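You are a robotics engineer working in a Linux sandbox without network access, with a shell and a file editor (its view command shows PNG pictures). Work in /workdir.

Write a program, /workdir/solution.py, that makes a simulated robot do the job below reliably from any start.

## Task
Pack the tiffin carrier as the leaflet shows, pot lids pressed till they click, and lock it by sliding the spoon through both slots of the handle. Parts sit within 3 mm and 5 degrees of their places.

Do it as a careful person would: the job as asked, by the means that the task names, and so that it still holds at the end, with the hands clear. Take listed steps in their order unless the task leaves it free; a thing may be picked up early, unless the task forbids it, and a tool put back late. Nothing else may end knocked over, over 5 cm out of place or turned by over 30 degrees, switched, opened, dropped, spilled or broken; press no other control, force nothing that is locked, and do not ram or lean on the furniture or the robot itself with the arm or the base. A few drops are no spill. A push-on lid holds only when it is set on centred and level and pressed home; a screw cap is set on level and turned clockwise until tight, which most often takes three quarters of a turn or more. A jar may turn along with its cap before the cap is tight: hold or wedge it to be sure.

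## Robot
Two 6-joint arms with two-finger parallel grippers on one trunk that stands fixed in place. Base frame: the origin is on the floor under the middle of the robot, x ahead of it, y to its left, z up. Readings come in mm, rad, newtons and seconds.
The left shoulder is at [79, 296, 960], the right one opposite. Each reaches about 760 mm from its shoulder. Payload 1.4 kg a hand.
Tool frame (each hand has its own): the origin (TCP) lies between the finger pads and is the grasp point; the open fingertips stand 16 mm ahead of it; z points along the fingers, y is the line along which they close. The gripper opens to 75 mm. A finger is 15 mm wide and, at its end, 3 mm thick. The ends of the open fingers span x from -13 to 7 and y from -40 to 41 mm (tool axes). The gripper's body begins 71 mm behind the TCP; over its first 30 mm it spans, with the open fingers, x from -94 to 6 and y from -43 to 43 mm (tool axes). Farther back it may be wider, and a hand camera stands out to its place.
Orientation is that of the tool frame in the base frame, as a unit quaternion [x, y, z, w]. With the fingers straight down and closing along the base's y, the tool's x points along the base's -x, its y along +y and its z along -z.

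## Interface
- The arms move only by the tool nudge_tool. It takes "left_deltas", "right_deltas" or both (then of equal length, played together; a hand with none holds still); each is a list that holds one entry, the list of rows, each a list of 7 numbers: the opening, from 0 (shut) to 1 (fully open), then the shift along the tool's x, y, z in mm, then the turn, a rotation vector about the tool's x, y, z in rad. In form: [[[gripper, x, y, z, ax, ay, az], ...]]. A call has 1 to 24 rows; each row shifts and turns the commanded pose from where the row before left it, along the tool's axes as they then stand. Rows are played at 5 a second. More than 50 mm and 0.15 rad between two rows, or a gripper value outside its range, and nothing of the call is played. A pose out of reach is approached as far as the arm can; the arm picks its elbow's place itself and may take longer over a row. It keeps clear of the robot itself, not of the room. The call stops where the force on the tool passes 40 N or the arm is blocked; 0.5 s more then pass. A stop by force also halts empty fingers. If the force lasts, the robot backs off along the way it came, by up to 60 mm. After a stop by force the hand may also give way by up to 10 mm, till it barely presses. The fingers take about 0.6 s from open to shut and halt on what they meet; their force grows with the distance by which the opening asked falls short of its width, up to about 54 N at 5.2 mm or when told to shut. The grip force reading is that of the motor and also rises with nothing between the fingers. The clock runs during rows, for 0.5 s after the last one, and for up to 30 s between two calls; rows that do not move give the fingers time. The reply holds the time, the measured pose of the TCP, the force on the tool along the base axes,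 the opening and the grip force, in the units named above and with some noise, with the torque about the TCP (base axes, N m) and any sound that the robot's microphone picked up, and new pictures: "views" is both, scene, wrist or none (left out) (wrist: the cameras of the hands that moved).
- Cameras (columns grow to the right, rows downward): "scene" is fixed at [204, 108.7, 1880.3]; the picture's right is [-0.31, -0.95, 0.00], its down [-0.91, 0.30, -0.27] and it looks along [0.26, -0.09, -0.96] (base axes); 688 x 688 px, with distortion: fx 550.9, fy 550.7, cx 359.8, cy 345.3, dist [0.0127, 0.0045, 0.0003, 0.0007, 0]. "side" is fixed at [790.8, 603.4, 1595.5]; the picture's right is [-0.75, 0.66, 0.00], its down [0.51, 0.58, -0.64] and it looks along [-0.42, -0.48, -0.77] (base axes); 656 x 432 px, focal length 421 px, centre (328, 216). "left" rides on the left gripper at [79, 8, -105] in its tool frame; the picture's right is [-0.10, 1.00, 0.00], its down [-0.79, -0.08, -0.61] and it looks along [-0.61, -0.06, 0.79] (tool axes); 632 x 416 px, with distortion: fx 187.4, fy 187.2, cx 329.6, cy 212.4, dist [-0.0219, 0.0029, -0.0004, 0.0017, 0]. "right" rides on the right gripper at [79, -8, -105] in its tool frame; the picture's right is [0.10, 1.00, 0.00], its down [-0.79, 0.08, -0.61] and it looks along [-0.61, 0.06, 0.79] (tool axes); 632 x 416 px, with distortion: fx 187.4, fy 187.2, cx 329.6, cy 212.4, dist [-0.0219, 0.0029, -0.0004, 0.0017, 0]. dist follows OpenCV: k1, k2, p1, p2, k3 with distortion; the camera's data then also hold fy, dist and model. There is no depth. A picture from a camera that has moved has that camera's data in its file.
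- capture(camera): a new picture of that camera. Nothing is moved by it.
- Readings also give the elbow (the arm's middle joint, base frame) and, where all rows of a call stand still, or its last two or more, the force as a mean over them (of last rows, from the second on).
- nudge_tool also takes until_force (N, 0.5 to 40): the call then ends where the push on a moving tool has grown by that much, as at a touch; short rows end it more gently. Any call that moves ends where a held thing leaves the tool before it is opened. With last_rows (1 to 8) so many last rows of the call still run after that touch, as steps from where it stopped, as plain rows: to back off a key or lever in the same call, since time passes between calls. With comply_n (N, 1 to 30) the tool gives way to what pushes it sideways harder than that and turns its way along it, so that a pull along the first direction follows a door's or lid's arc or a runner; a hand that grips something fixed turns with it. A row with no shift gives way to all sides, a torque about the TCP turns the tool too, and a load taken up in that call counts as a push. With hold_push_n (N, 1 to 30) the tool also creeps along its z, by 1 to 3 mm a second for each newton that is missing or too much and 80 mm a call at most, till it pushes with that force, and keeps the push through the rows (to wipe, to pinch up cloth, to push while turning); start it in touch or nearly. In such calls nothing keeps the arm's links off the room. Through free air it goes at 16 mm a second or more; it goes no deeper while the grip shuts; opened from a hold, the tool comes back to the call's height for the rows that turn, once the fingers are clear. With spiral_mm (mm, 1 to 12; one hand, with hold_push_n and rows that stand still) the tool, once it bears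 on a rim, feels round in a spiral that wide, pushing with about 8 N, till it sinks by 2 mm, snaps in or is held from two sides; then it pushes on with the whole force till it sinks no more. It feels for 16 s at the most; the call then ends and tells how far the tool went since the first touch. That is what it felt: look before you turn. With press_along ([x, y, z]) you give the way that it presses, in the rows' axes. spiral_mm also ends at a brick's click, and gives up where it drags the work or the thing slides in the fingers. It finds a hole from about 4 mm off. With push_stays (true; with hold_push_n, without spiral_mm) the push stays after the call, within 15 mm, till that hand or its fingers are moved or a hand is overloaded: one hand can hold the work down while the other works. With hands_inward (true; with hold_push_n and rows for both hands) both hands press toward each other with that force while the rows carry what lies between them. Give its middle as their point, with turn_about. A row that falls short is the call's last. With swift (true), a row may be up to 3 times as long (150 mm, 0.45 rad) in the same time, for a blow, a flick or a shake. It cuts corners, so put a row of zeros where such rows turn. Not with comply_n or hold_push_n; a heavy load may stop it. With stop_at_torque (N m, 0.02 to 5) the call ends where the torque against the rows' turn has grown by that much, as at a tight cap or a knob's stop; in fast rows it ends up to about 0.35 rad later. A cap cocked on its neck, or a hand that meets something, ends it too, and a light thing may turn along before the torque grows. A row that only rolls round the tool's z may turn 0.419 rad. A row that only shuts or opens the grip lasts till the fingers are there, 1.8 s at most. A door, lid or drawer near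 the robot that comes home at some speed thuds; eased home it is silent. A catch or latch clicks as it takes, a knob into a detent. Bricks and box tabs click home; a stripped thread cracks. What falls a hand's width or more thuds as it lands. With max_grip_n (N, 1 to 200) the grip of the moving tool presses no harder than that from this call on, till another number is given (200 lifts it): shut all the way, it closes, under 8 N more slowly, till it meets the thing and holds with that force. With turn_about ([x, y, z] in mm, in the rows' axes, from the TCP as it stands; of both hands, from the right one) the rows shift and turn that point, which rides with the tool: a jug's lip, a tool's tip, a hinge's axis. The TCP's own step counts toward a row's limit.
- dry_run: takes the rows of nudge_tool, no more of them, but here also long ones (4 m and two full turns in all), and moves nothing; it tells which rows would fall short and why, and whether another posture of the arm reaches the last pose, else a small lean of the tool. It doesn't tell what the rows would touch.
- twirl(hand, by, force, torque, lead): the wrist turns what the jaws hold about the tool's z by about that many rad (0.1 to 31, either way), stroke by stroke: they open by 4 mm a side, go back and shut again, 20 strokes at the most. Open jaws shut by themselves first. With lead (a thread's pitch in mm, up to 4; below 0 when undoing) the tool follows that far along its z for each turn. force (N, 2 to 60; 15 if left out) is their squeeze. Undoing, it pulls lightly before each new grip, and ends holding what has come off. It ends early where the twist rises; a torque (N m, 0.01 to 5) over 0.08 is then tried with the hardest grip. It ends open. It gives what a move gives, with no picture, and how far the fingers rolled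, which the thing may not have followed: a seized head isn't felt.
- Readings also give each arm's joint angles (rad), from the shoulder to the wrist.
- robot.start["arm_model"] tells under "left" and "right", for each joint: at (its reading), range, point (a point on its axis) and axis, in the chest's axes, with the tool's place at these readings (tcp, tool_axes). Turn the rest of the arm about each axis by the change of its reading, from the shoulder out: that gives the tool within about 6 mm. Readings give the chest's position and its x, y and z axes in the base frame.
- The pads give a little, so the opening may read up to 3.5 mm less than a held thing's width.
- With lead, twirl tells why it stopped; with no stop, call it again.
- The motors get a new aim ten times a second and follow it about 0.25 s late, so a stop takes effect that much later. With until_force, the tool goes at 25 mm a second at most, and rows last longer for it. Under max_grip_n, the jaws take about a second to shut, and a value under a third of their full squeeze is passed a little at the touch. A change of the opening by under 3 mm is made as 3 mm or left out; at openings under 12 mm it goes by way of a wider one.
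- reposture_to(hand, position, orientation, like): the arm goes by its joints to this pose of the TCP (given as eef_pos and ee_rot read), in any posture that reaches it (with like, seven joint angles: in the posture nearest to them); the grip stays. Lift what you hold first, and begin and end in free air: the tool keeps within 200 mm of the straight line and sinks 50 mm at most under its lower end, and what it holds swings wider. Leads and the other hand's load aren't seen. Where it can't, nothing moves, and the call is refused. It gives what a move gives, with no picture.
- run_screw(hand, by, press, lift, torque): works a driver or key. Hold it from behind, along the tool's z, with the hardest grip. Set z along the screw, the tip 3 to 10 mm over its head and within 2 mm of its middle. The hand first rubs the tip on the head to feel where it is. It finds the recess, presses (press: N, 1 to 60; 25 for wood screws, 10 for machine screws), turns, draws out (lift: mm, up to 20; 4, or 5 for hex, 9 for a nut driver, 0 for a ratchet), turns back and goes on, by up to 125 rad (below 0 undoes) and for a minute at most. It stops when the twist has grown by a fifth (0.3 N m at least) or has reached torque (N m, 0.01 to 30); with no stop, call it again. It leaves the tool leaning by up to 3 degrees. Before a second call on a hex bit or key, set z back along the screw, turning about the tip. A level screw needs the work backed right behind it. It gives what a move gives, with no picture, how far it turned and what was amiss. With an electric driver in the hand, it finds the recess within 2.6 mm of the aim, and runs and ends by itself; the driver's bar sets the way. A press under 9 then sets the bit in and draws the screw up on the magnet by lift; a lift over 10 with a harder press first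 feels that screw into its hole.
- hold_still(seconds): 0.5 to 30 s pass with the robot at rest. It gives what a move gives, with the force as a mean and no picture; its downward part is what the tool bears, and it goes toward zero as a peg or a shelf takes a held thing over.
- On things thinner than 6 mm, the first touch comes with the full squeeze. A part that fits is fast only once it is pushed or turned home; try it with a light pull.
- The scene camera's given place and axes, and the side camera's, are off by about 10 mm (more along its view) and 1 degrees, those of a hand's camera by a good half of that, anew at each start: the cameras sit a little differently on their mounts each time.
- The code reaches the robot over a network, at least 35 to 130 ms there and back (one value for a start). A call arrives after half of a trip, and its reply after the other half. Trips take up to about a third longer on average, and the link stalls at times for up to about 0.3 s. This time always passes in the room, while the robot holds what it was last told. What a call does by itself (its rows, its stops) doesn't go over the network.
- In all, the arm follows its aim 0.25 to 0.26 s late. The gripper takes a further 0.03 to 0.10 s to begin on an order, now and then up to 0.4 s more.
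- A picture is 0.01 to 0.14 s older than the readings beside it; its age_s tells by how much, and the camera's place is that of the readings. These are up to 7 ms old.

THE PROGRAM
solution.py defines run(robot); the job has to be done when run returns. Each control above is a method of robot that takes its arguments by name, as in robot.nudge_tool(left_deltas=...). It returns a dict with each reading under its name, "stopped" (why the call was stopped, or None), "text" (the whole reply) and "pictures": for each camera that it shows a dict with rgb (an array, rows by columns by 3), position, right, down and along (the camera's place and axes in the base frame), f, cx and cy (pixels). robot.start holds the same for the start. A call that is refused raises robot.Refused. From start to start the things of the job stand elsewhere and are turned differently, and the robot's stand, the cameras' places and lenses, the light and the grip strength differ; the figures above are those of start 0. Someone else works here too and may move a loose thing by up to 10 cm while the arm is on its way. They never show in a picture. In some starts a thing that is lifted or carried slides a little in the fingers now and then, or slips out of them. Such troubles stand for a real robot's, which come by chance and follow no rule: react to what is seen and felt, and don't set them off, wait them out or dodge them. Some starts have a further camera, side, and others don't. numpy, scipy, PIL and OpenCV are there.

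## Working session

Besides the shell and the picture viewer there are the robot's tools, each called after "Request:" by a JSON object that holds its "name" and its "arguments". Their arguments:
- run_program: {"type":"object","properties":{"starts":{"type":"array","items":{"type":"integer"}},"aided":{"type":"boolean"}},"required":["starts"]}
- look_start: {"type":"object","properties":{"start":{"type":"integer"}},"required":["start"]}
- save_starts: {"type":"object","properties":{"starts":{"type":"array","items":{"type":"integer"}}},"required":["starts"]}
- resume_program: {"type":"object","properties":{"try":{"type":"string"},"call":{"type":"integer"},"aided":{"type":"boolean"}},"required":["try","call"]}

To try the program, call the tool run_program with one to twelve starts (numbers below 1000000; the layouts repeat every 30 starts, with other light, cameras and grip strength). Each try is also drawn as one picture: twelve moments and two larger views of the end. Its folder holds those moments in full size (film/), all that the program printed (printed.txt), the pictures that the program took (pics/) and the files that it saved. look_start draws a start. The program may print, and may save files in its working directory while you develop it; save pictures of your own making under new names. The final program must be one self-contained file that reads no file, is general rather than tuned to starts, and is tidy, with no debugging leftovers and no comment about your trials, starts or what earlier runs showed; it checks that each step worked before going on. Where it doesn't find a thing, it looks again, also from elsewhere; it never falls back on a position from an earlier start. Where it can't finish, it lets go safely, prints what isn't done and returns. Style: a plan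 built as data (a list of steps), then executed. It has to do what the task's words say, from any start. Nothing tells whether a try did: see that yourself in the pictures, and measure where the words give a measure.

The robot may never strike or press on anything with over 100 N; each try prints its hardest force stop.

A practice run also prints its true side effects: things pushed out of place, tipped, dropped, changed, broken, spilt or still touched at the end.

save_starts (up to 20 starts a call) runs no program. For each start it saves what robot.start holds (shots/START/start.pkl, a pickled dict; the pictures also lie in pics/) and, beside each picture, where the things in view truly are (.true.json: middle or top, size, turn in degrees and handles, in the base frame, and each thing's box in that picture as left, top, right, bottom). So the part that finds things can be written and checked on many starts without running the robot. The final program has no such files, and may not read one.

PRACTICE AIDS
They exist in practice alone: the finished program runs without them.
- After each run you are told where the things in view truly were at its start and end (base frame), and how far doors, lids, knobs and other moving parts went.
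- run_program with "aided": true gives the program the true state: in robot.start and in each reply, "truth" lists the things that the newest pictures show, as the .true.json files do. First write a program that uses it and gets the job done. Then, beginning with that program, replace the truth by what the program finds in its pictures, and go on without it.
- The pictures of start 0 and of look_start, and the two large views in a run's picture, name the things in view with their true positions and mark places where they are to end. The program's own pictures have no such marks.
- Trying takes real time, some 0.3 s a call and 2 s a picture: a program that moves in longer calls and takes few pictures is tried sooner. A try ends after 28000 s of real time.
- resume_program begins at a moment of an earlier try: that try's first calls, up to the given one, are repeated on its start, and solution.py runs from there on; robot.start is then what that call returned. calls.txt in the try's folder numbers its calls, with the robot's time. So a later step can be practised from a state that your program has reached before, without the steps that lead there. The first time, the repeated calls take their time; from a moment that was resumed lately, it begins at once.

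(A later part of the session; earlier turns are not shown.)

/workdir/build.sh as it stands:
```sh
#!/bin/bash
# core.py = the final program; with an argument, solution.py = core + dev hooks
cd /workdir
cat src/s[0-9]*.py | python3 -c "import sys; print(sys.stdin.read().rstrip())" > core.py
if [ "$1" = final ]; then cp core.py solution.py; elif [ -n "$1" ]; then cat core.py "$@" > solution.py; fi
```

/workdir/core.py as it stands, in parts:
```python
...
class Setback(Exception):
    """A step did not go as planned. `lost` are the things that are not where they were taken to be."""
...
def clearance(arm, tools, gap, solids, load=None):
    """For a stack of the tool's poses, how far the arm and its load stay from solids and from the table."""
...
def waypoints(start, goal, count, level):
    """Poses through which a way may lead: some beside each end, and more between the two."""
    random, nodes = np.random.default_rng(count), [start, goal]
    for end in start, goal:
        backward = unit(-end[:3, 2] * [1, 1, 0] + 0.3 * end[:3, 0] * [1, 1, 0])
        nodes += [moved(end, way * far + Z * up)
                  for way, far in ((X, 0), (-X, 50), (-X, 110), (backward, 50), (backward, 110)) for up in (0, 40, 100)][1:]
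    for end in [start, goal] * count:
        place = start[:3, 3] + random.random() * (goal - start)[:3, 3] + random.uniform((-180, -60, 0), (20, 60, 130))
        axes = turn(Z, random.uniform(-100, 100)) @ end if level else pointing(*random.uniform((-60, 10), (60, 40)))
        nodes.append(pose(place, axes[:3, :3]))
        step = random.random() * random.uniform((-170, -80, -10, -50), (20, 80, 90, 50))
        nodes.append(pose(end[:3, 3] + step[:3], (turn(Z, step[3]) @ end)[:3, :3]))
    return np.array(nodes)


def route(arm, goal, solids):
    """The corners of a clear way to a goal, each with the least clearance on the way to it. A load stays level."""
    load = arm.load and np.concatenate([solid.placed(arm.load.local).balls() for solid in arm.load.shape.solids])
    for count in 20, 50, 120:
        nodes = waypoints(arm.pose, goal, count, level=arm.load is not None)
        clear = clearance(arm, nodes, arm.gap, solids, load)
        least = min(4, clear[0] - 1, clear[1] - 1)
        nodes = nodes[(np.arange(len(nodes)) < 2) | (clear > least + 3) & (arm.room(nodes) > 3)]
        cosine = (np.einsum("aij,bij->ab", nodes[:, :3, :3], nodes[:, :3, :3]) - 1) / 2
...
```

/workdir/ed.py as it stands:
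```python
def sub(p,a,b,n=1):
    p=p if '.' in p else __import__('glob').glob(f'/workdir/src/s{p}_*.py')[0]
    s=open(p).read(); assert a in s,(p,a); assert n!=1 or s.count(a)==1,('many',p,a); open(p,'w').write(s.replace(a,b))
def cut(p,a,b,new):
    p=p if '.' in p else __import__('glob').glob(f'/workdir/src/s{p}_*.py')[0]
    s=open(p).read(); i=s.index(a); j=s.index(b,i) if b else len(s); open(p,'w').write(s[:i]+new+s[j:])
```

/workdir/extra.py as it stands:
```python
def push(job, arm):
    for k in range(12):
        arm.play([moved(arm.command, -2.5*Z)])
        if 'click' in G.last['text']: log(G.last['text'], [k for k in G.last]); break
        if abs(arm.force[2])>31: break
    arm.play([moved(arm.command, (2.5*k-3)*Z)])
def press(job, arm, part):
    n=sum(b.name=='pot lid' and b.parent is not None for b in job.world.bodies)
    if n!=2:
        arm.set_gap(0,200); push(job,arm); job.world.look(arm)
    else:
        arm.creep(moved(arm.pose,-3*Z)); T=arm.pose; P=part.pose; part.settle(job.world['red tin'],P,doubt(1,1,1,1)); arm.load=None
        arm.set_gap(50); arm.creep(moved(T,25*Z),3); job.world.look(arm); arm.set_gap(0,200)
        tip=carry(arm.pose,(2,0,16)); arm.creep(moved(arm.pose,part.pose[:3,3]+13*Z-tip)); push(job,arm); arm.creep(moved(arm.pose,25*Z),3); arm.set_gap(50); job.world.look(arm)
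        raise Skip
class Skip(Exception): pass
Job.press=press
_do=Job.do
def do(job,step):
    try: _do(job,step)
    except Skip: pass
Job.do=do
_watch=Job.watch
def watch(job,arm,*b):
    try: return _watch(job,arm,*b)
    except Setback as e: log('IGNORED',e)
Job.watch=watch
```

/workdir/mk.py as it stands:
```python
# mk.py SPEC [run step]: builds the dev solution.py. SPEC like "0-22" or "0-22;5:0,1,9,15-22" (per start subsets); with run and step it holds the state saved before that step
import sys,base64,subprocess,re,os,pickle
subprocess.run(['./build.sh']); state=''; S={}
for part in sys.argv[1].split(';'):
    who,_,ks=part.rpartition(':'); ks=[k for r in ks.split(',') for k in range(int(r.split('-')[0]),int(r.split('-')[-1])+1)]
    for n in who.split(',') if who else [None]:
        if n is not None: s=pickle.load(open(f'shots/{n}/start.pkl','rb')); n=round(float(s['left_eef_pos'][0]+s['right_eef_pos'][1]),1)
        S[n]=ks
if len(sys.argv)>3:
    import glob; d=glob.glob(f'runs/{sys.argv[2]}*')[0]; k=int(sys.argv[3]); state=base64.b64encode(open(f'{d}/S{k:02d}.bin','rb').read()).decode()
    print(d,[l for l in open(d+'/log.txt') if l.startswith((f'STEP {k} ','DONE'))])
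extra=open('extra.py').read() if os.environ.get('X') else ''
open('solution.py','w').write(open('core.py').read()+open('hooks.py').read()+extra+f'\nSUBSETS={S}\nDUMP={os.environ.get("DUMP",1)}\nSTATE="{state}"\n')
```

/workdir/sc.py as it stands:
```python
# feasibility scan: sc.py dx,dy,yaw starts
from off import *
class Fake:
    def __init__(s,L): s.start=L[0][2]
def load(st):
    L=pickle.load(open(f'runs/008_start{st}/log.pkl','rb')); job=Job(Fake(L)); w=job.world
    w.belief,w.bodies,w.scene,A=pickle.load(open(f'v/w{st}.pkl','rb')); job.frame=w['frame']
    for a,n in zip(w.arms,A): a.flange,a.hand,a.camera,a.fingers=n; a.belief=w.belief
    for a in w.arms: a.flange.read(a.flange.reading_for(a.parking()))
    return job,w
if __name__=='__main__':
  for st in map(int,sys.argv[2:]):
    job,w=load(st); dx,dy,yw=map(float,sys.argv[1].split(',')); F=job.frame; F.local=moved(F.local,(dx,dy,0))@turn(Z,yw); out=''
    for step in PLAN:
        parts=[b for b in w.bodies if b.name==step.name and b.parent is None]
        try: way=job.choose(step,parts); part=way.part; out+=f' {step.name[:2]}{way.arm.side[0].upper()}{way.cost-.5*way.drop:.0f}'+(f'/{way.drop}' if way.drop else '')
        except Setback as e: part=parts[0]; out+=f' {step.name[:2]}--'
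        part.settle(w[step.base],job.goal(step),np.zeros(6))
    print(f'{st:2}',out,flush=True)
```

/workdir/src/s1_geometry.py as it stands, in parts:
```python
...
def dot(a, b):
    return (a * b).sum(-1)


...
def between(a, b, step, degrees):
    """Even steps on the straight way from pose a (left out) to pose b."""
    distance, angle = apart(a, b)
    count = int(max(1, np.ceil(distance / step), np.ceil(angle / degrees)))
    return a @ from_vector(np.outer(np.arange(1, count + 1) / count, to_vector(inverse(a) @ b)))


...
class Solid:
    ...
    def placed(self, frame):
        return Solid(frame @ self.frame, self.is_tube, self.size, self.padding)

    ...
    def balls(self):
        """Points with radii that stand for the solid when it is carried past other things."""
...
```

```bash
cd /workdir && cat > /tmp/e3.py <<'EOF'
from ed import *
cut('8','def route(',None,'''def cheapest_legs(costs):
    """The cost and the legs of the cheapest path from node 0 to node 1."""
    total, previous = dijkstra(costs, indices=0, return_predecessors=True)
    legs = [(previous[1], 1)]
    while legs[0][0] > 0:
        legs.insert(0, (previous[legs[0][0]], legs[0][0]))
    return total[1], legs


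def route(arm, goal, solids):
    """The corners of a clear way to a goal, each with the least clearance on the way to it. A load stays level.

    Legs are checked only as the cheapest path comes to use them; those that pass where one was blocked are tried later.
    """
    load = arm.load and np.concatenate([solid.placed(arm.load.local).balls() for solid in arm.load.shape.solids])
    for count in 25, 60, 100:
        nodes = waypoints(arm.pose, goal, count, level=arm.load is not None)
        clear = clearance(arm, nodes, arm.gap, solids, load)
        least = min(4, clear[0] - 1, clear[1] - 1)
        nodes = nodes[(np.arange(len(nodes)) < 2) | (clear > least + 3) & (arm.room(nodes) > 3)]
        spans = nodes[None, :, :3, 3] - nodes[:, None, :3, 3]
        cosine = (np.einsum("aij,bij->ab", nodes[:, :3, :3], nodes[:, :3, :3]) - 1) / 2
        costs = np.linalg.norm(spans, axis=-1) + 60 * np.arccos(np.clip(cosine, -1, 1)) + 50
        suspect, margins, best, lowest = np.zeros_like(costs), np.full_like(costs, np.nan), None, np.inf
        for turn_number in range(8 * count):
            total, legs = cheapest_legs(costs + suspect * np.isnan(margins))
            if total >= 0.97 * lowest or best and turn_number > 80:
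                break
            for a, b in [leg for leg in legs[::-1] if np.isnan(margins[leg])]:
                steps = between(nodes[a], nodes[b], 12, 4)
                room = arm.room(steps)
                clear = clearance(arm, steps, arm.gap, solids, load) if room.min() > 0.5 else room - 99
                margins[a, b] = clear.min()
                costs[a, b] += 150 * np.exp(-clear / 5).sum() if clear.min() > least else np.inf
                if clear.min() < 12:
                    spot = steps[clear.argmin(), :3, 3] - nodes[:, None, :3, 3]
                    along = np.clip(dot(spot, spans) / (dot(spans, spans) + 1), 0, 1)
                    suspect += 40 * (np.linalg.norm(along[..., None] * spans - spot, axis=-1) < 35)
                if clear.min() <= least:
                    break
            if sum(costs[leg] for leg in legs) < lowest:
                best, lowest = [(nodes[b], margins[a, b]) for a, b in legs], sum(costs[leg] for leg in legs)
        if best:
            return best
    raise Setback(f"the {arm.side} arm finds no clear way")


''')
sub('8','((X, 0), (-X, 50), (-X, 110), (backward, 50), (backward, 110)) for up in (0, 40, 100)][1:]','((X, 0), *product((-X, backward), (50, 110, 180))) for up in (0, 40, 100)][1:]')
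EOF
PYTHONPATH=. python3 /tmp/e3.py; ./build.sh;  export OMP_NUM_THREADS=1; time (V=1 timeout 550 python3 sc3.py 13 0 1 3 4 > v/f1.txt 2>&1 & V=1 timeout 550 python3 sc3.py 8 16 18 22 25 29 > v/f2.txt 2>&1; wait); cat v/f1.txt v/f2.txt | grep  'START\|NOWAY\|park\|out of'; grep REH v/f1.txt | cut -d' ' -f9- | tr '\n' ' '; grep -A27 'START 3' v/f1.txt | tail -21
```

```text
START 13 [582 -93]
START 0 [523 108]
START 1 [569 -35]
START 3 [606 59]
START 4 [541 -87]
START 8 [534 48]
START 16 [524 -50]
START 18 [475 -58]
START 22 [473 32]
START 25 [599 -47]
START 29 [605 -5]
168.6 cpu 3 15.9 cpu 7 89.6 cpu 10 0.0 cpu 13 258.3 cpu 24 5.4 cpu 30 0.8 cpu 35 177.4 cpu 47 0.0 cpu 51 413.7 cpu 60 130.8 cpu 63 36.4 cpu 66 64.6 cpu 67 64.1 cpu 68 47.7 cpu 68 88.0 cpu 78 0.0 cpu 83    frame l c1 d0 h1 p60 r0 r56 c11 > h-11 p60 r0 r66 c25.0 [25] [20]
   red tin l c2 d0 h41 p50 r0 r58 c8 > h29 p50 r0 r34 c7.2 [10, 25] [13]
   pot l c9 d4 h-50 p40 r-0 r52 c6 > h-71 p40 r0 r31 c1.5 [13, 25] [18, 9]
   pot r c7 d0 h10 p40 r0 r61 c6 > h59 p40 r0 r24 c1.4 [25] [25, 15]
   pot r c27 d4 h20 p35 r0 r65 c6 > h29 p35 r0 r11 c-1.4 [10, 13] [18, 10, 0]
   pot lid l c12 d0 h-50 p40 r-0 r28 c6 > h-71 p40 r0 r31 c0.0 [25, 24] [18, 13, 10]
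   pot lid r c7 d0 h-10 p45 r-0 r63 c6 > h59 p45 r0 r34 c1.5 [25] [11, 12, 10]
   pot lid r c16 d0 h20 p35 r0 r72 c6 > h9 p35 r0 r7 c0.1 [9, 25] [22, 25, 4]
   carrier l c6 d0 h-51 p35 r19 r57 c2 > h20 p45 r0 r67 c22.6 [25] [21, 21]
   green t l c1 d0 h-49 p40 r0 r29 c9 > h-61 p40 r0 r44 c9.6 [20] [18, 25]
   divider r c3 d0 h46 p50 r0 r43 c6 > h34 p50 r0 r36 c5.7 [25] [25, 11, 17, 6]
   orange  r c16 d24 h-0 p50 r-10 r64 c6 > h59 p50 r-10 r38 c3.3 [6, 25, 21] [25, 24, 14]
   orange  r c20 d24 h0 p50 r-10 r55 c6 > h-11 p50 r-10 r25 c1.1 [19, 18, 14] [25, 19, 8]
   white l r c17 d24 h-30 p50 r-0 r53 c6 > h-11 p50 r0 r14 c4.1 [7, 25] [14, 20]
   white l r c17 d24 h0 p40 r-0 r37 c6 > h-11 p40 r0 r18 c3.2 [19, 14, 25] [25, 13]
   yellow  l c1 d0 h-49 p40 r0 r51 c9 > h-61 p40 r0 r35 c25.0 [25] [17]
   roll r c19 d16 h-89 p40 r-0 r25 c6 > h79 p40 r-0 r13 c1.5 [25] [25, 11]
   roll r c15 d8 h-89 p40 r-10 r25 c2 > h79 p40 r-10 r16 c3.0 [7, 25] [25, 25]
   roll r c33 d8 h-89 p40 r-20 r24 c-4 > h79 p40 r-20 r19 c2.9 [14, 25] [13, 17]
   carrier l c6 d0 h30 p50 r0 r59 c2 > h-21 p50 r0 r45 c25.0 [25] [25, 8]
   handle l c2 d0 h-89 p-0 r60 r37 c6 > h-101 p-0 r60 r42 c25.0 [18, 15] [14, 19]
real	1m32.167s
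user	2m56.066s
sys	0m3.055s
```

```bash
cd /workdir && python3 mk.py "0-21;5,13:0,1,8,9,15,19-21;2:0,1,8-14;9:0,1,8,9,15-18;0:0-9;7:0-7" && tail -4 solution.py | cut -c1-600
```

```text
SUBSETS={None: [0, 1, 2, 3, 4, 5, 6, 7, 8, 9, 10, 11, 12, 13, 14, 15, 16, 17, 18, 19, 20, 21], 184.9: [0, 1, 8, 9, 15, 19, 20, 21], -224.1: [0, 1, 8, 9, 15, 19, 20, 21], 94.9: [0, 1, 8, 9, 10, 11, 12, 13, 14], -148.6: [0, 1, 8, 9, 15, 16, 17, 18], -89.9: [0, 1, 2, 3, 4, 5, 6, 7, 8, 9], -106.5: [0, 1, 2, 3, 4, 5, 6, 7]}
DUMP=1
STATE=""
```

Request:
{"name": "run_program", "arguments": {"starts": [5,13,2,9,0,7], "aided": true}}

```text
start 5: the program ran to its end; ended at 267 s after 207 calls; force stops 0; side effects: none; picture: runs/018_start5/film.png
truly, at the start (base frame, mm): red tin middle [420.0, 295.0, 787.0], turned -90.0 degrees; chutney pot middle [370.0, -215.0, 776.0], turned 0.0 degrees; chutney pot middle [370.0, -285.0, 776.0], turned -90.0 degrees; chutney pot middle [370.0, -355.0, 776.0], turned -90.0 degrees; pitha roll middle [343.0, -440.0, 769.0], turned -90.0 degrees; cross divider middle [550.0, -240.0, 777.0], turned 0.0 degrees; orange laddoo middle [520.0, -367.0, 777.0], turned 0.0 degrees; white coconut laddoo middle [520.0, -437.0, 777.0], turned 0.0 degrees; green tin middle [580.0, 295.0, 787.0], turned -90.0 degrees; orange laddoo middle [590.0, -367.0, 777.0], turned 0.0 degrees; pitha roll middle [395.0, -440.0, 769.0], turned -90.0 degrees; pitha roll middle [447.0, -440.0, 769.0], turned -90.0 degrees; white coconut laddoo middle [590.0, -437.0, 777.0], turned 0.0 degrees; carrier lid middle [556.0, 126.0, 771.0], turned 3.0 degrees; carrier handle middle [410.0, -50.0, 798.0], turned -90.0 degrees; locking spoon middle [325.0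, -72.0, 775.0], turned -90.0 degrees
truly, at the end (base frame, mm): red tin middle [498.0, -50.0, 791.0], turned -94.0 degrees; chutney pot middle [370.0, -215.0, 776.0], turned 0.0 degrees; chutney pot middle [370.0, -285.0, 776.0], turned -90.0 degrees; chutney pot middle [370.0, -355.0, 776.0], turned -90.0 degrees; pitha roll middle [343.0, -440.0, 769.0], turned -90.0 degrees; cross divider middle [550.0, -240.0, 777.0], turned 0.0 degrees; orange laddoo middle [520.0, -367.0, 777.0], turned 0.0 degrees; white coconut laddoo middle [520.0, -437.0, 777.0], turned 0.0 degrees; green tin middle [498.0, -50.0, 842.0], turned -94.0 degrees; orange laddoo middle [590.0, -367.0, 777.0], turned 0.0 degrees; pitha roll middle [395.0, -440.0, 769.0], turned -90.0 degrees; pitha roll middle [447.0, -440.0, 769.0], turned -90.0 degrees; white coconut laddoo middle [590.0, -437.0, 777.0], turned 0.0 degrees; carrier lid middle [498.0, -51.0, 926.0], turned -12.0 degrees; carrier handle middle [497.0, -49.0, 968.0], turned -95.0 degrees; locking spoon middle [495.0, -69.0, 938.0], turned -95.0 degrees
yellow tin: the yellow tin is not where it was
DONE call 207

start 13: the program crashed; ended at 0 s after 1 calls; force stops 0; side effects: none; picture: runs/018_start13/film.png
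truly, at the start (base frame, mm): red tin middle [470.0, 245.0, 787.0], turned -90.0 degrees; chutney pot middle [420.0, -265.0, 776.0], turned 0.0 degrees; chutney pot middle [420.0, -335.0, 776.0], turned -90.0 degrees; chutney pot middle [420.0, -405.0, 776.0], turned -90.0 degrees; pitha roll middle [393.0, -490.0, 769.0], turned -90.0 degrees; cross divider middle [600.0, -290.0, 777.0], turned 0.0 degrees; orange laddoo middle [570.0, -417.0, 777.0], turned 0.0 degrees; white coconut laddoo middle [570.0, -487.0, 777.0], turned 0.0 degrees; green tin middle [630.0, 248.0, 787.0], turned -90.0 degrees; orange laddoo middle [640.0, -417.0, 777.0], turned 0.0 degrees; pitha roll middle [445.0, -490.0, 769.0], turned -90.0 degrees; pitha roll middle [497.0, -490.0, 769.0], turned -90.0 degrees; white coconut laddoo middle [640.0, -487.0, 777.0], turned 0.0 degrees; carrier lid middle [599.0, 111.0, 791.0], turned 0.0 degrees; carrier handle middle [460.0, -100.0, 798.0], turned -90.0 degrees; locking spoon middle [375.0, -122.0, 775.0], turned -90.0 degrees
truly, at the end (base frame, mm): red tin middle [470.0, 245.0, 787.0], turned -90.0 degrees; chutney pot middle [420.0, -265.0, 776.0], turned 0.0 degrees; chutney pot middle [420.0, -335.0, 776.0], turned -90.0 degrees; chutney pot middle [420.0, -405.0, 776.0], turned -90.0 degrees; pitha roll middle [393.0, -490.0, 769.0], turned -90.0 degrees; cross divider middle [600.0, -290.0, 777.0], turned 0.0 degrees; orange laddoo middle [570.0, -417.0, 777.0], turned 0.0 degrees; white coconut laddoo middle [570.0, -487.0, 777.0], turned 0.0 degrees; green tin middle [630.0, 248.0, 787.0], turned -90.0 degrees; orange laddoo middle [640.0, -417.0, 777.0], turned 0.0 degrees; pitha roll middle [445.0, -490.0, 769.0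], turned -90.0 degrees; pitha roll middle [497.0, -490.0, 769.0], turned -90.0 degrees; white coconut laddoo middle [640.0, -487.0, 777.0], turned 0.0 degrees; carrier lid middle [599.0, 111.0, 791.0], turned 0.0 degrees; carrier handle middle [460.0, -100.0, 798.0], turned -90.0 degrees; locking spoon middle [375.0, -122.0, 775.0], turned -90.0 degrees
Refused: 1.0013333333333332 is not a number from 0 to 1
Traceback (most recent call last):
  File "solution.py", line 1887, in run
    log('END', G.calls, round(time.time() - G.t0), round(time.process_time()), G.T, G.last.get('time_s'), time.time())
                                                                                    ^^^^^^^^^^
AttributeError: 'NoneType' object has no attribute 'get'

start 2: the program ran to its end; ended at 838 s after 484 calls; force stops 0; side effects: none; picture: runs/018_start2/film.png
truly, at the start (base frame, mm): red tin middle [370.0, 295.0, 787.0], turned -90.0 degrees; chutney pot middle [320.0, -215.0, 776.0], turned 0.0 degrees; chutney pot middle [320.0, -285.0, 776.0], turned -90.0 degrees; chutney pot middle [320.0, -355.0, 776.0], turned -90.0 degrees; pitha roll middle [293.0, -440.0, 769.0], turned -90.0 degrees; cross divider middle [500.0, -240.0, 777.0], turned 0.0 degrees; orange laddoo middle [470.0, -367.0, 777.0], turned 0.0 degrees; white coconut laddoo middle [470.0, -437.0, 777.0], turned 0.0 degrees; green tin middle [530.0, 295.0, 787.0], turned -90.0 degrees; orange laddoo middle [540.0, -367.0, 777.0], turned 0.0 degrees; pitha roll middle [345.0, -440.0, 769.0], turned -90.0 degrees; pitha roll middle [397.0, -440.0, 769.0], turned -90.0 degrees; white coconut laddoo middle [540.0, -437.0, 777.0], turned 0.0 degrees; carrier lid middle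 [514.0, 147.0, 771.0], turned 2.0 degrees; carrier handle middle [360.0, -50.0, 798.0], turned -90.0 degrees; locking spoon middle [275.0, -72.0, 775.0], turned -90.0 degrees
truly, at the end (base frame, mm): red tin middle [485.0, -50.0, 791.0], turned -90.0 degrees; chutney pot middle [320.0, -215.0, 776.0], turned 0.0 degrees; chutney pot middle [320.0, -285.0, 776.0], turned -90.0 degrees; chutney pot middle [320.0, -355.0, 776.0], turned -90.0 degrees; pitha roll middle [293.0, -440.0, 769.0], turned -90.0 degrees; cross divider middle [486.0, -50.0, 836.0], turned 90.0 degrees; orange laddoo middle [475.0, -366.0, 777.0], turned 1.0 degrees; white coconut laddoo middle [472.0, -437.0, 777.0], turned 0.0 degrees; green tin middle [485.0, -49.0, 842.0], turned -90.0 degrees; orange laddoo middle [486.0, -12.0, 836.0], turned 90.0 degrees; pitha roll middle [345.0, -440.0, 769.0], turned -90.0 degrees; pitha roll middle [397.0, -440.0, 769.0], turned -90.0 degrees; white coconut laddoo middle [522.0, -48.0, 836.0], turned 51.0 degrees; carrier lid middle [514.0, 147.0, 771.0], turned 2.0 degrees; carrier handle middle [360.0, -50.0, 798.0], turned -90.0 degrees; locking spoon middle [275.0, -72.0, 775.0], turned -90.0 degrees
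orange laddoo: the orange laddoo is not where it was
orange laddoo: the orange laddoo is not where it was
orange laddoo: the orange laddoo is not where it was
orange laddoo: the orange laddoo is not where it was
orange laddoo: the orange laddoo is 3.0 mm and 0.0 degrees off its place
FAILED 11 orange laddoo
orange laddoo: the orange laddoo is not where it was
orange laddoo: the orange laddoo is not where it was
orange laddoo: the orange laddoo is not where it was
orange laddoo: the orange laddoo is not where it was
orange laddoo: the orange laddoo is not where it was
FAILED 12 orange laddoo
white laddoo: the white laddoo is not where it was
white laddoo: the white laddoo is 3.8 mm and 0.0 degrees off its place
white laddoo: the fingers came down on the white laddoo
white laddoo: the white laddoo is nowhere to be seen
white laddoo: the white laddoo is nowhere to be seen
FAILED 13 white laddoo
white laddoo: the white laddoo is not where it was
white laddoo: the white laddoo is nowhere to be seen
white laddoo: the white laddoo is nowhere to be seen
white laddoo: the white laddoo is nowhere to be seen
white laddoo: the white laddoo is nowhere to be seen
FAILED 14 white laddoo
DONE call 484

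start 9: the program crashed; ended at 0 s after 1 calls; force stops 0; side effects: none; picture: runs/018_start9/film.png
truly, at the start (base frame, mm): red tin middle [470.0, 345.0, 787.0], turned -90.0 degrees; chutney pot middle [420.0, -165.0, 776.0], turned 0.0 degrees; chutney pot middle [420.0, -235.0, 776.0], turned -90.0 degrees; chutney pot middle [420.0, -305.0, 776.0], turned -90.0 degrees; pitha roll middle [393.0, -390.0, 769.0], turned -90.0 degrees; cross divider middle [600.0, -190.0, 777.0], turned 0.0 degrees; orange laddoo middle [570.0, -317.0, 777.0], turned 0.0 degrees; white coconut laddoo middle [570.0, -387.0, 777.0], turned 0.0 degrees; green tin middle [630.0, 346.0, 787.0], turned -90.0 degrees; orange laddoo middle [640.0, -317.0, 777.0], turned 0.0 degrees; pitha roll middle [445.0, -390.0, 769.0], turned -90.0 degrees; pitha roll middle [497.0, -390.0, 769.0], turned -90.0 degrees; white coconut laddoo middle [640.0, -387.0, 777.0], turned 0.0 degrees; carrier lid middle [586.0, 210.0, 771.0], turned -4.0 degrees; carrier handle middle [460.0, 0.0, 798.0], turned -90.0 degrees; locking spoon middle [375.0, -22.0, 775.0], turned -90.0 degrees
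truly, at the end (base frame, mm): red tin middle [470.0, 345.0, 787.0], turned -90.0 degrees; chutney pot middle [420.0, -165.0, 776.0], turned 0.0 degrees; chutney pot middle [420.0, -235.0, 776.0], turned -90.0 degrees; chutney pot middle [420.0, -305.0, 776.0], turned -90.0 degrees; pitha roll middle [393.0, -390.0, 769.0], turned -90.0 degrees; cross divider middle [600.0, -190.0, 777.0], turned 0.0 degrees; orange laddoo middle [570.0, -317.0, 777.0], turned 0.0 degrees; white coconut laddoo middle [570.0, -387.0, 777.0], turned 0.0 degrees; green tin middle [630.0, 346.0, 787.0], turned -90.0 degrees; orange laddoo middle [640.0, -317.0, 777.0], turned 0.0 degrees; pitha roll middle [445.0, -390.0, 769.0], turned -90.0 degrees; pitha roll middle [497.0, -390.0, 769.0], turned -90.0 degrees; white coconut laddoo middle [640.0, -387.0, 777.0], turned 0.0 degrees; carrier lid middle [586.0, 210.0, 771.0], turned -4.0 degrees; carrier handle middle [460.0, 0.0, 798.0], turned -90.0 degrees; locking spoon middle [375.0, -22.0, 775.0], turned -90.0 degrees
Refused: 1.0013333333333332 is not a number from 0 to 1
Traceback (most recent call last):
  File "solution.py", line 1887, in run
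    log('END', G.calls, round(time.time() - G.t0), round(time.process_time()), G.T, G.last.get('time_s'), time.time())
                                                                                    ^^^^^^^^^^
AttributeError: 'NoneType' object has no attribute 'get'

start 0: the program ran to its end; ended at 1477 s after 1173 calls; force stops 0; side effects: tc frame was pushed out of place; picture: runs/018_start0/film.png
truly, at the start (base frame, mm): red tin middle [420.0, 445.0, 787.0], turned -90.0 degrees; chutney pot middle [370.0, -65.0, 776.0], turned 0.0 degrees; chutney pot middle [370.0, -135.0, 776.0], turned -90.0 degrees; chutney pot middle [370.0, -205.0, 776.0], turned -90.0 degrees; pitha roll middle [343.0, -290.0, 769.0], turned -90.0 degrees; cross divider middle [550.0, -90.0, 777.0], turned 0.0 degrees; orange laddoo middle [520.0, -217.0, 777.0], turned 0.0 degrees; white coconut laddoo middle [520.0, -287.0, 777.0], turned 0.0 degrees; green tin middle [580.0, 445.0, 787.0], turned -90.0 degrees; orange laddoo middle [590.0, -217.0, 777.0], turned 0.0 degrees; pitha roll middle [395.0, -290.0, 769.0], turned -90.0 degrees; pitha roll middle [447.0, -290.0, 769.0], turned -90.0 degrees; white coconut laddoo middle [590.0, -287.0, 777.0], turned 0.0 degrees; carrier lid middle [553.0, 308.0, 791.0], turned 0.0 degrees; carrier handle middle [410.0, 100.0, 798.0], turned -90.0 degrees; locking spoon middle [325.0, 78.0, 775.0], turned -90.0 degrees
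truly, at the end (base frame, mm): red tin middle [587.0, 418.0, 791.0], turned -81.0 degrees; chutney pot middle [371.0, -61.0, 776.0], turned -1.0 degrees; chutney pot middle [369.0, -136.0, 776.0], turned -90.0 degrees; chutney pot middle [370.0, -205.0, 776.0], turned -90.0 degrees; pitha roll middle [343.0, -290.0, 769.0], turned -90.0 degrees; cross divider middle [550.0, -90.0, 777.0], turned 0.0 degrees; orange laddoo middle [520.0, -217.0, 777.0], turned 0.0 degrees; white coconut laddoo middle [520.0, -287.0, 777.0], turned 0.0 degrees; green tin middle [604.0, 419.0, 846.0], turned -96.0 degrees; orange laddoo middle [590.0, -217.0, 777.0], turned 0.0 degrees; pitha roll middle [395.0, -290.0, 769.0], turned -90.0 degrees; pitha roll middle [447.0, -290.0, 769.0], turned -90.0 degrees; white coconut laddoo middle [590.0, -287.0, 777.0], turned 0.0 degrees; carrier lid middle [425.0, 506.0, 771.0], turned -15.0 degrees; carrier handle middle [357.0, 101.0, 782.0], turned -89.0 degrees; locking spoon middle [324.0, 78.0, 774.0], turned -90.0 degrees
pot: the pot is not where it was
pot: the pot is not where it was
pot: the pot is not where it was
pot: the pot is not where it was
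pot: the pot is not where it was
FAILED 2 pot
pot: the pot is not where it was
pot: the right arm was stopped: right hand out of reach, approached as far as the arm can
pot: the right arm was stopped: right hand out of reach, approached as far as the arm can
pot: the right arm was stopped: right hand out of reach, approached as far as the arm can
pot: the right arm was stopped: right hand out of reach, approached as far as the arm can
FAILED 3 pot
the right arm was stopped: right hand out of reach, approached as far as the arm can
pot: the right arm was stopped: right hand out of reach, approached as far as the arm can
pot: the right arm was stopped: right hand out of reach, approached as far as the arm can
pot: the right arm was stopped: right hand out of reach, approached as far as the arm can
pot: the right arm was stopped: right hand out of reach, approached as far as the arm can
pot: the right arm was stopped: right hand out of reach, approached as far as the arm can
FAILED 4 pot
the right arm was stopped: right hand out of reach, approached as far as the arm can
pot lid: the right arm was stopped: right hand out of reach, approached as far as the arm can
pot lid: the right arm was stopped: right hand out of reach, approached as far as the arm can
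pot lid: the right arm was stopped: right hand out of reach, approached as far as the arm can
pot lid: the right arm was stopped: right hand out of reach, approached as far as the arm can
pot lid: the right arm was stopped: right hand out of reach, approached as far as the arm can
FAILED 5 pot lid
the right arm was stopped: right hand out of reach, approached as far as the arm can
pot lid: the pot lid does not go in
pot lid: the pot lid is not where it was
pot lid: the pot lid does not go in
pot lid: the pot lid does not go in
pot lid: the pot lid does not go in
FAILED 6 pot lid
pot lid: the pot lid does not go in
pot lid: the pot lid does not go in
pot lid: the pot lid does not go in
pot lid: the pot lid does not go in
pot lid: the pot lid does not go in
FAILED 7 pot lid
green tin: the frame is not where it was
green tin: the frame is nowhere to be seen
green tin: the frame is nowhere to be seen
green tin: the frame is nowhere to be seen
green tin: the frame is nowhere to be seen
FAILED 9 green tin
DONE call 1173

start 7: the program ran to its end; ended at 1792 s after 1529 calls; force stops 0; side effects: none; picture: runs/018_start7/film.png
truly, at the start (base frame, mm): red tin middle [420.0, 395.0, 787.0], turned -90.0 degrees; chutney pot middle [370.0, -115.0, 776.0], turned 0.0 degrees; chutney pot middle [370.0, -185.0, 776.0], turned -90.0 degrees; chutney pot middle [370.0, -255.0, 776.0], turned -90.0 degrees; pitha roll middle [343.0, -340.0, 769.0], turned -90.0 degrees; cross divider middle [550.0, -140.0, 777.0], turned 0.0 degrees; orange laddoo middle [520.0, -267.0, 777.0], turned 0.0 degrees; white coconut laddoo middle [520.0, -337.0, 777.0], turned 0.0 degrees; green tin middle [580.0, 398.0, 787.0], turned -90.0 degrees; orange laddoo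 middle [590.0, -267.0, 777.0], turned 0.0 degrees; pitha roll middle [395.0, -340.0, 769.0], turned -90.0 degrees; pitha roll middle [447.0, -340.0, 769.0], turned -90.0 degrees; white coconut laddoo middle [590.0, -337.0, 777.0], turned 0.0 degrees; carrier lid middle [551.0, 259.0, 771.0], turned -5.0 degrees; carrier handle middle [410.0, 50.0, 798.0], turned -90.0 degrees; locking spoon middle [325.0, 28.0, 775.0], turned -90.0 degrees
truly, at the end (base frame, mm): red tin middle [502.0, 86.0, 791.0], turned -113.0 degrees; chutney pot middle [323.0, -147.0, 776.0], turned 1.0 degrees; chutney pot middle [364.0, -192.0, 776.0], turned -90.0 degrees; chutney pot middle [370.0, -255.0, 776.0], turned -90.0 degrees; pitha roll middle [343.0, -340.0, 769.0], turned -90.0 degrees; cross divider middle [550.0, -140.0, 777.0], turned 0.0 degrees; orange laddoo middle [520.0, -267.0, 777.0], turned 0.0 degrees; white coconut laddoo middle [520.0, -337.0, 777.0], turned 0.0 degrees; green tin middle [580.0, 398.0, 787.0], turned -90.0 degrees; orange laddoo middle [590.0, -267.0, 777.0], turned 0.0 degrees; pitha roll middle [395.0, -340.0, 769.0], turned -90.0 degrees; pitha roll middle [447.0, -340.0, 769.0], turned -90.0 degrees; white coconut laddoo middle [590.0, -337.0, 777.0], turned 0.0 degrees; carrier lid middle [551.0, 259.0, 771.0], turned -5.0 degrees; carrier handle middle [410.0, 50.0, 798.0], turned -90.0 degrees; locking spoon middle [325.0, 28.0, 775.0], turned -90.0 degrees
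pot: the pot is not where it was
pot: the fingers missed the pot
pot: the pot is not where it was
pot: the pot is not where it was
pot: the pot is not where it was
FAILED 2 pot
pot: the pot is not where it was
pot: the pot is not where it was
pot: the pot is not where it was
pot: the pot is not where it was
pot: the pot is not where it was
FAILED 3 pot
pot: the pot is not where it was
pot: the pot is not where it was
pot: the pot is not where it was
pot: something is in the way of the left hand
pot: the pot is not where it was
FAILED 4 pot
pot lid: the pot lid does not go in
pot lid: the pot lid does not go in
pot lid: the pot lid does not go in
pot lid: the pot lid does not go in
pot lid: the pot lid does not go in
FAILED 5 pot lid
pot lid: the pot lid does not go in
pot lid: the pot lid does not go in
pot lid: the pot lid is not where it was
pot lid: the pot lid is not where it was
pot lid: the pot lid does not go in
FAILED 6 pot lid
pot lid: the pot lid does not go in
pot lid: the pot lid does not go in
pot lid: the pot lid does not go in
pot lid: the right arm finds no clear way
pot lid: the right arm finds no clear way
FAILED 7 pot lid
DONE call 1529
```

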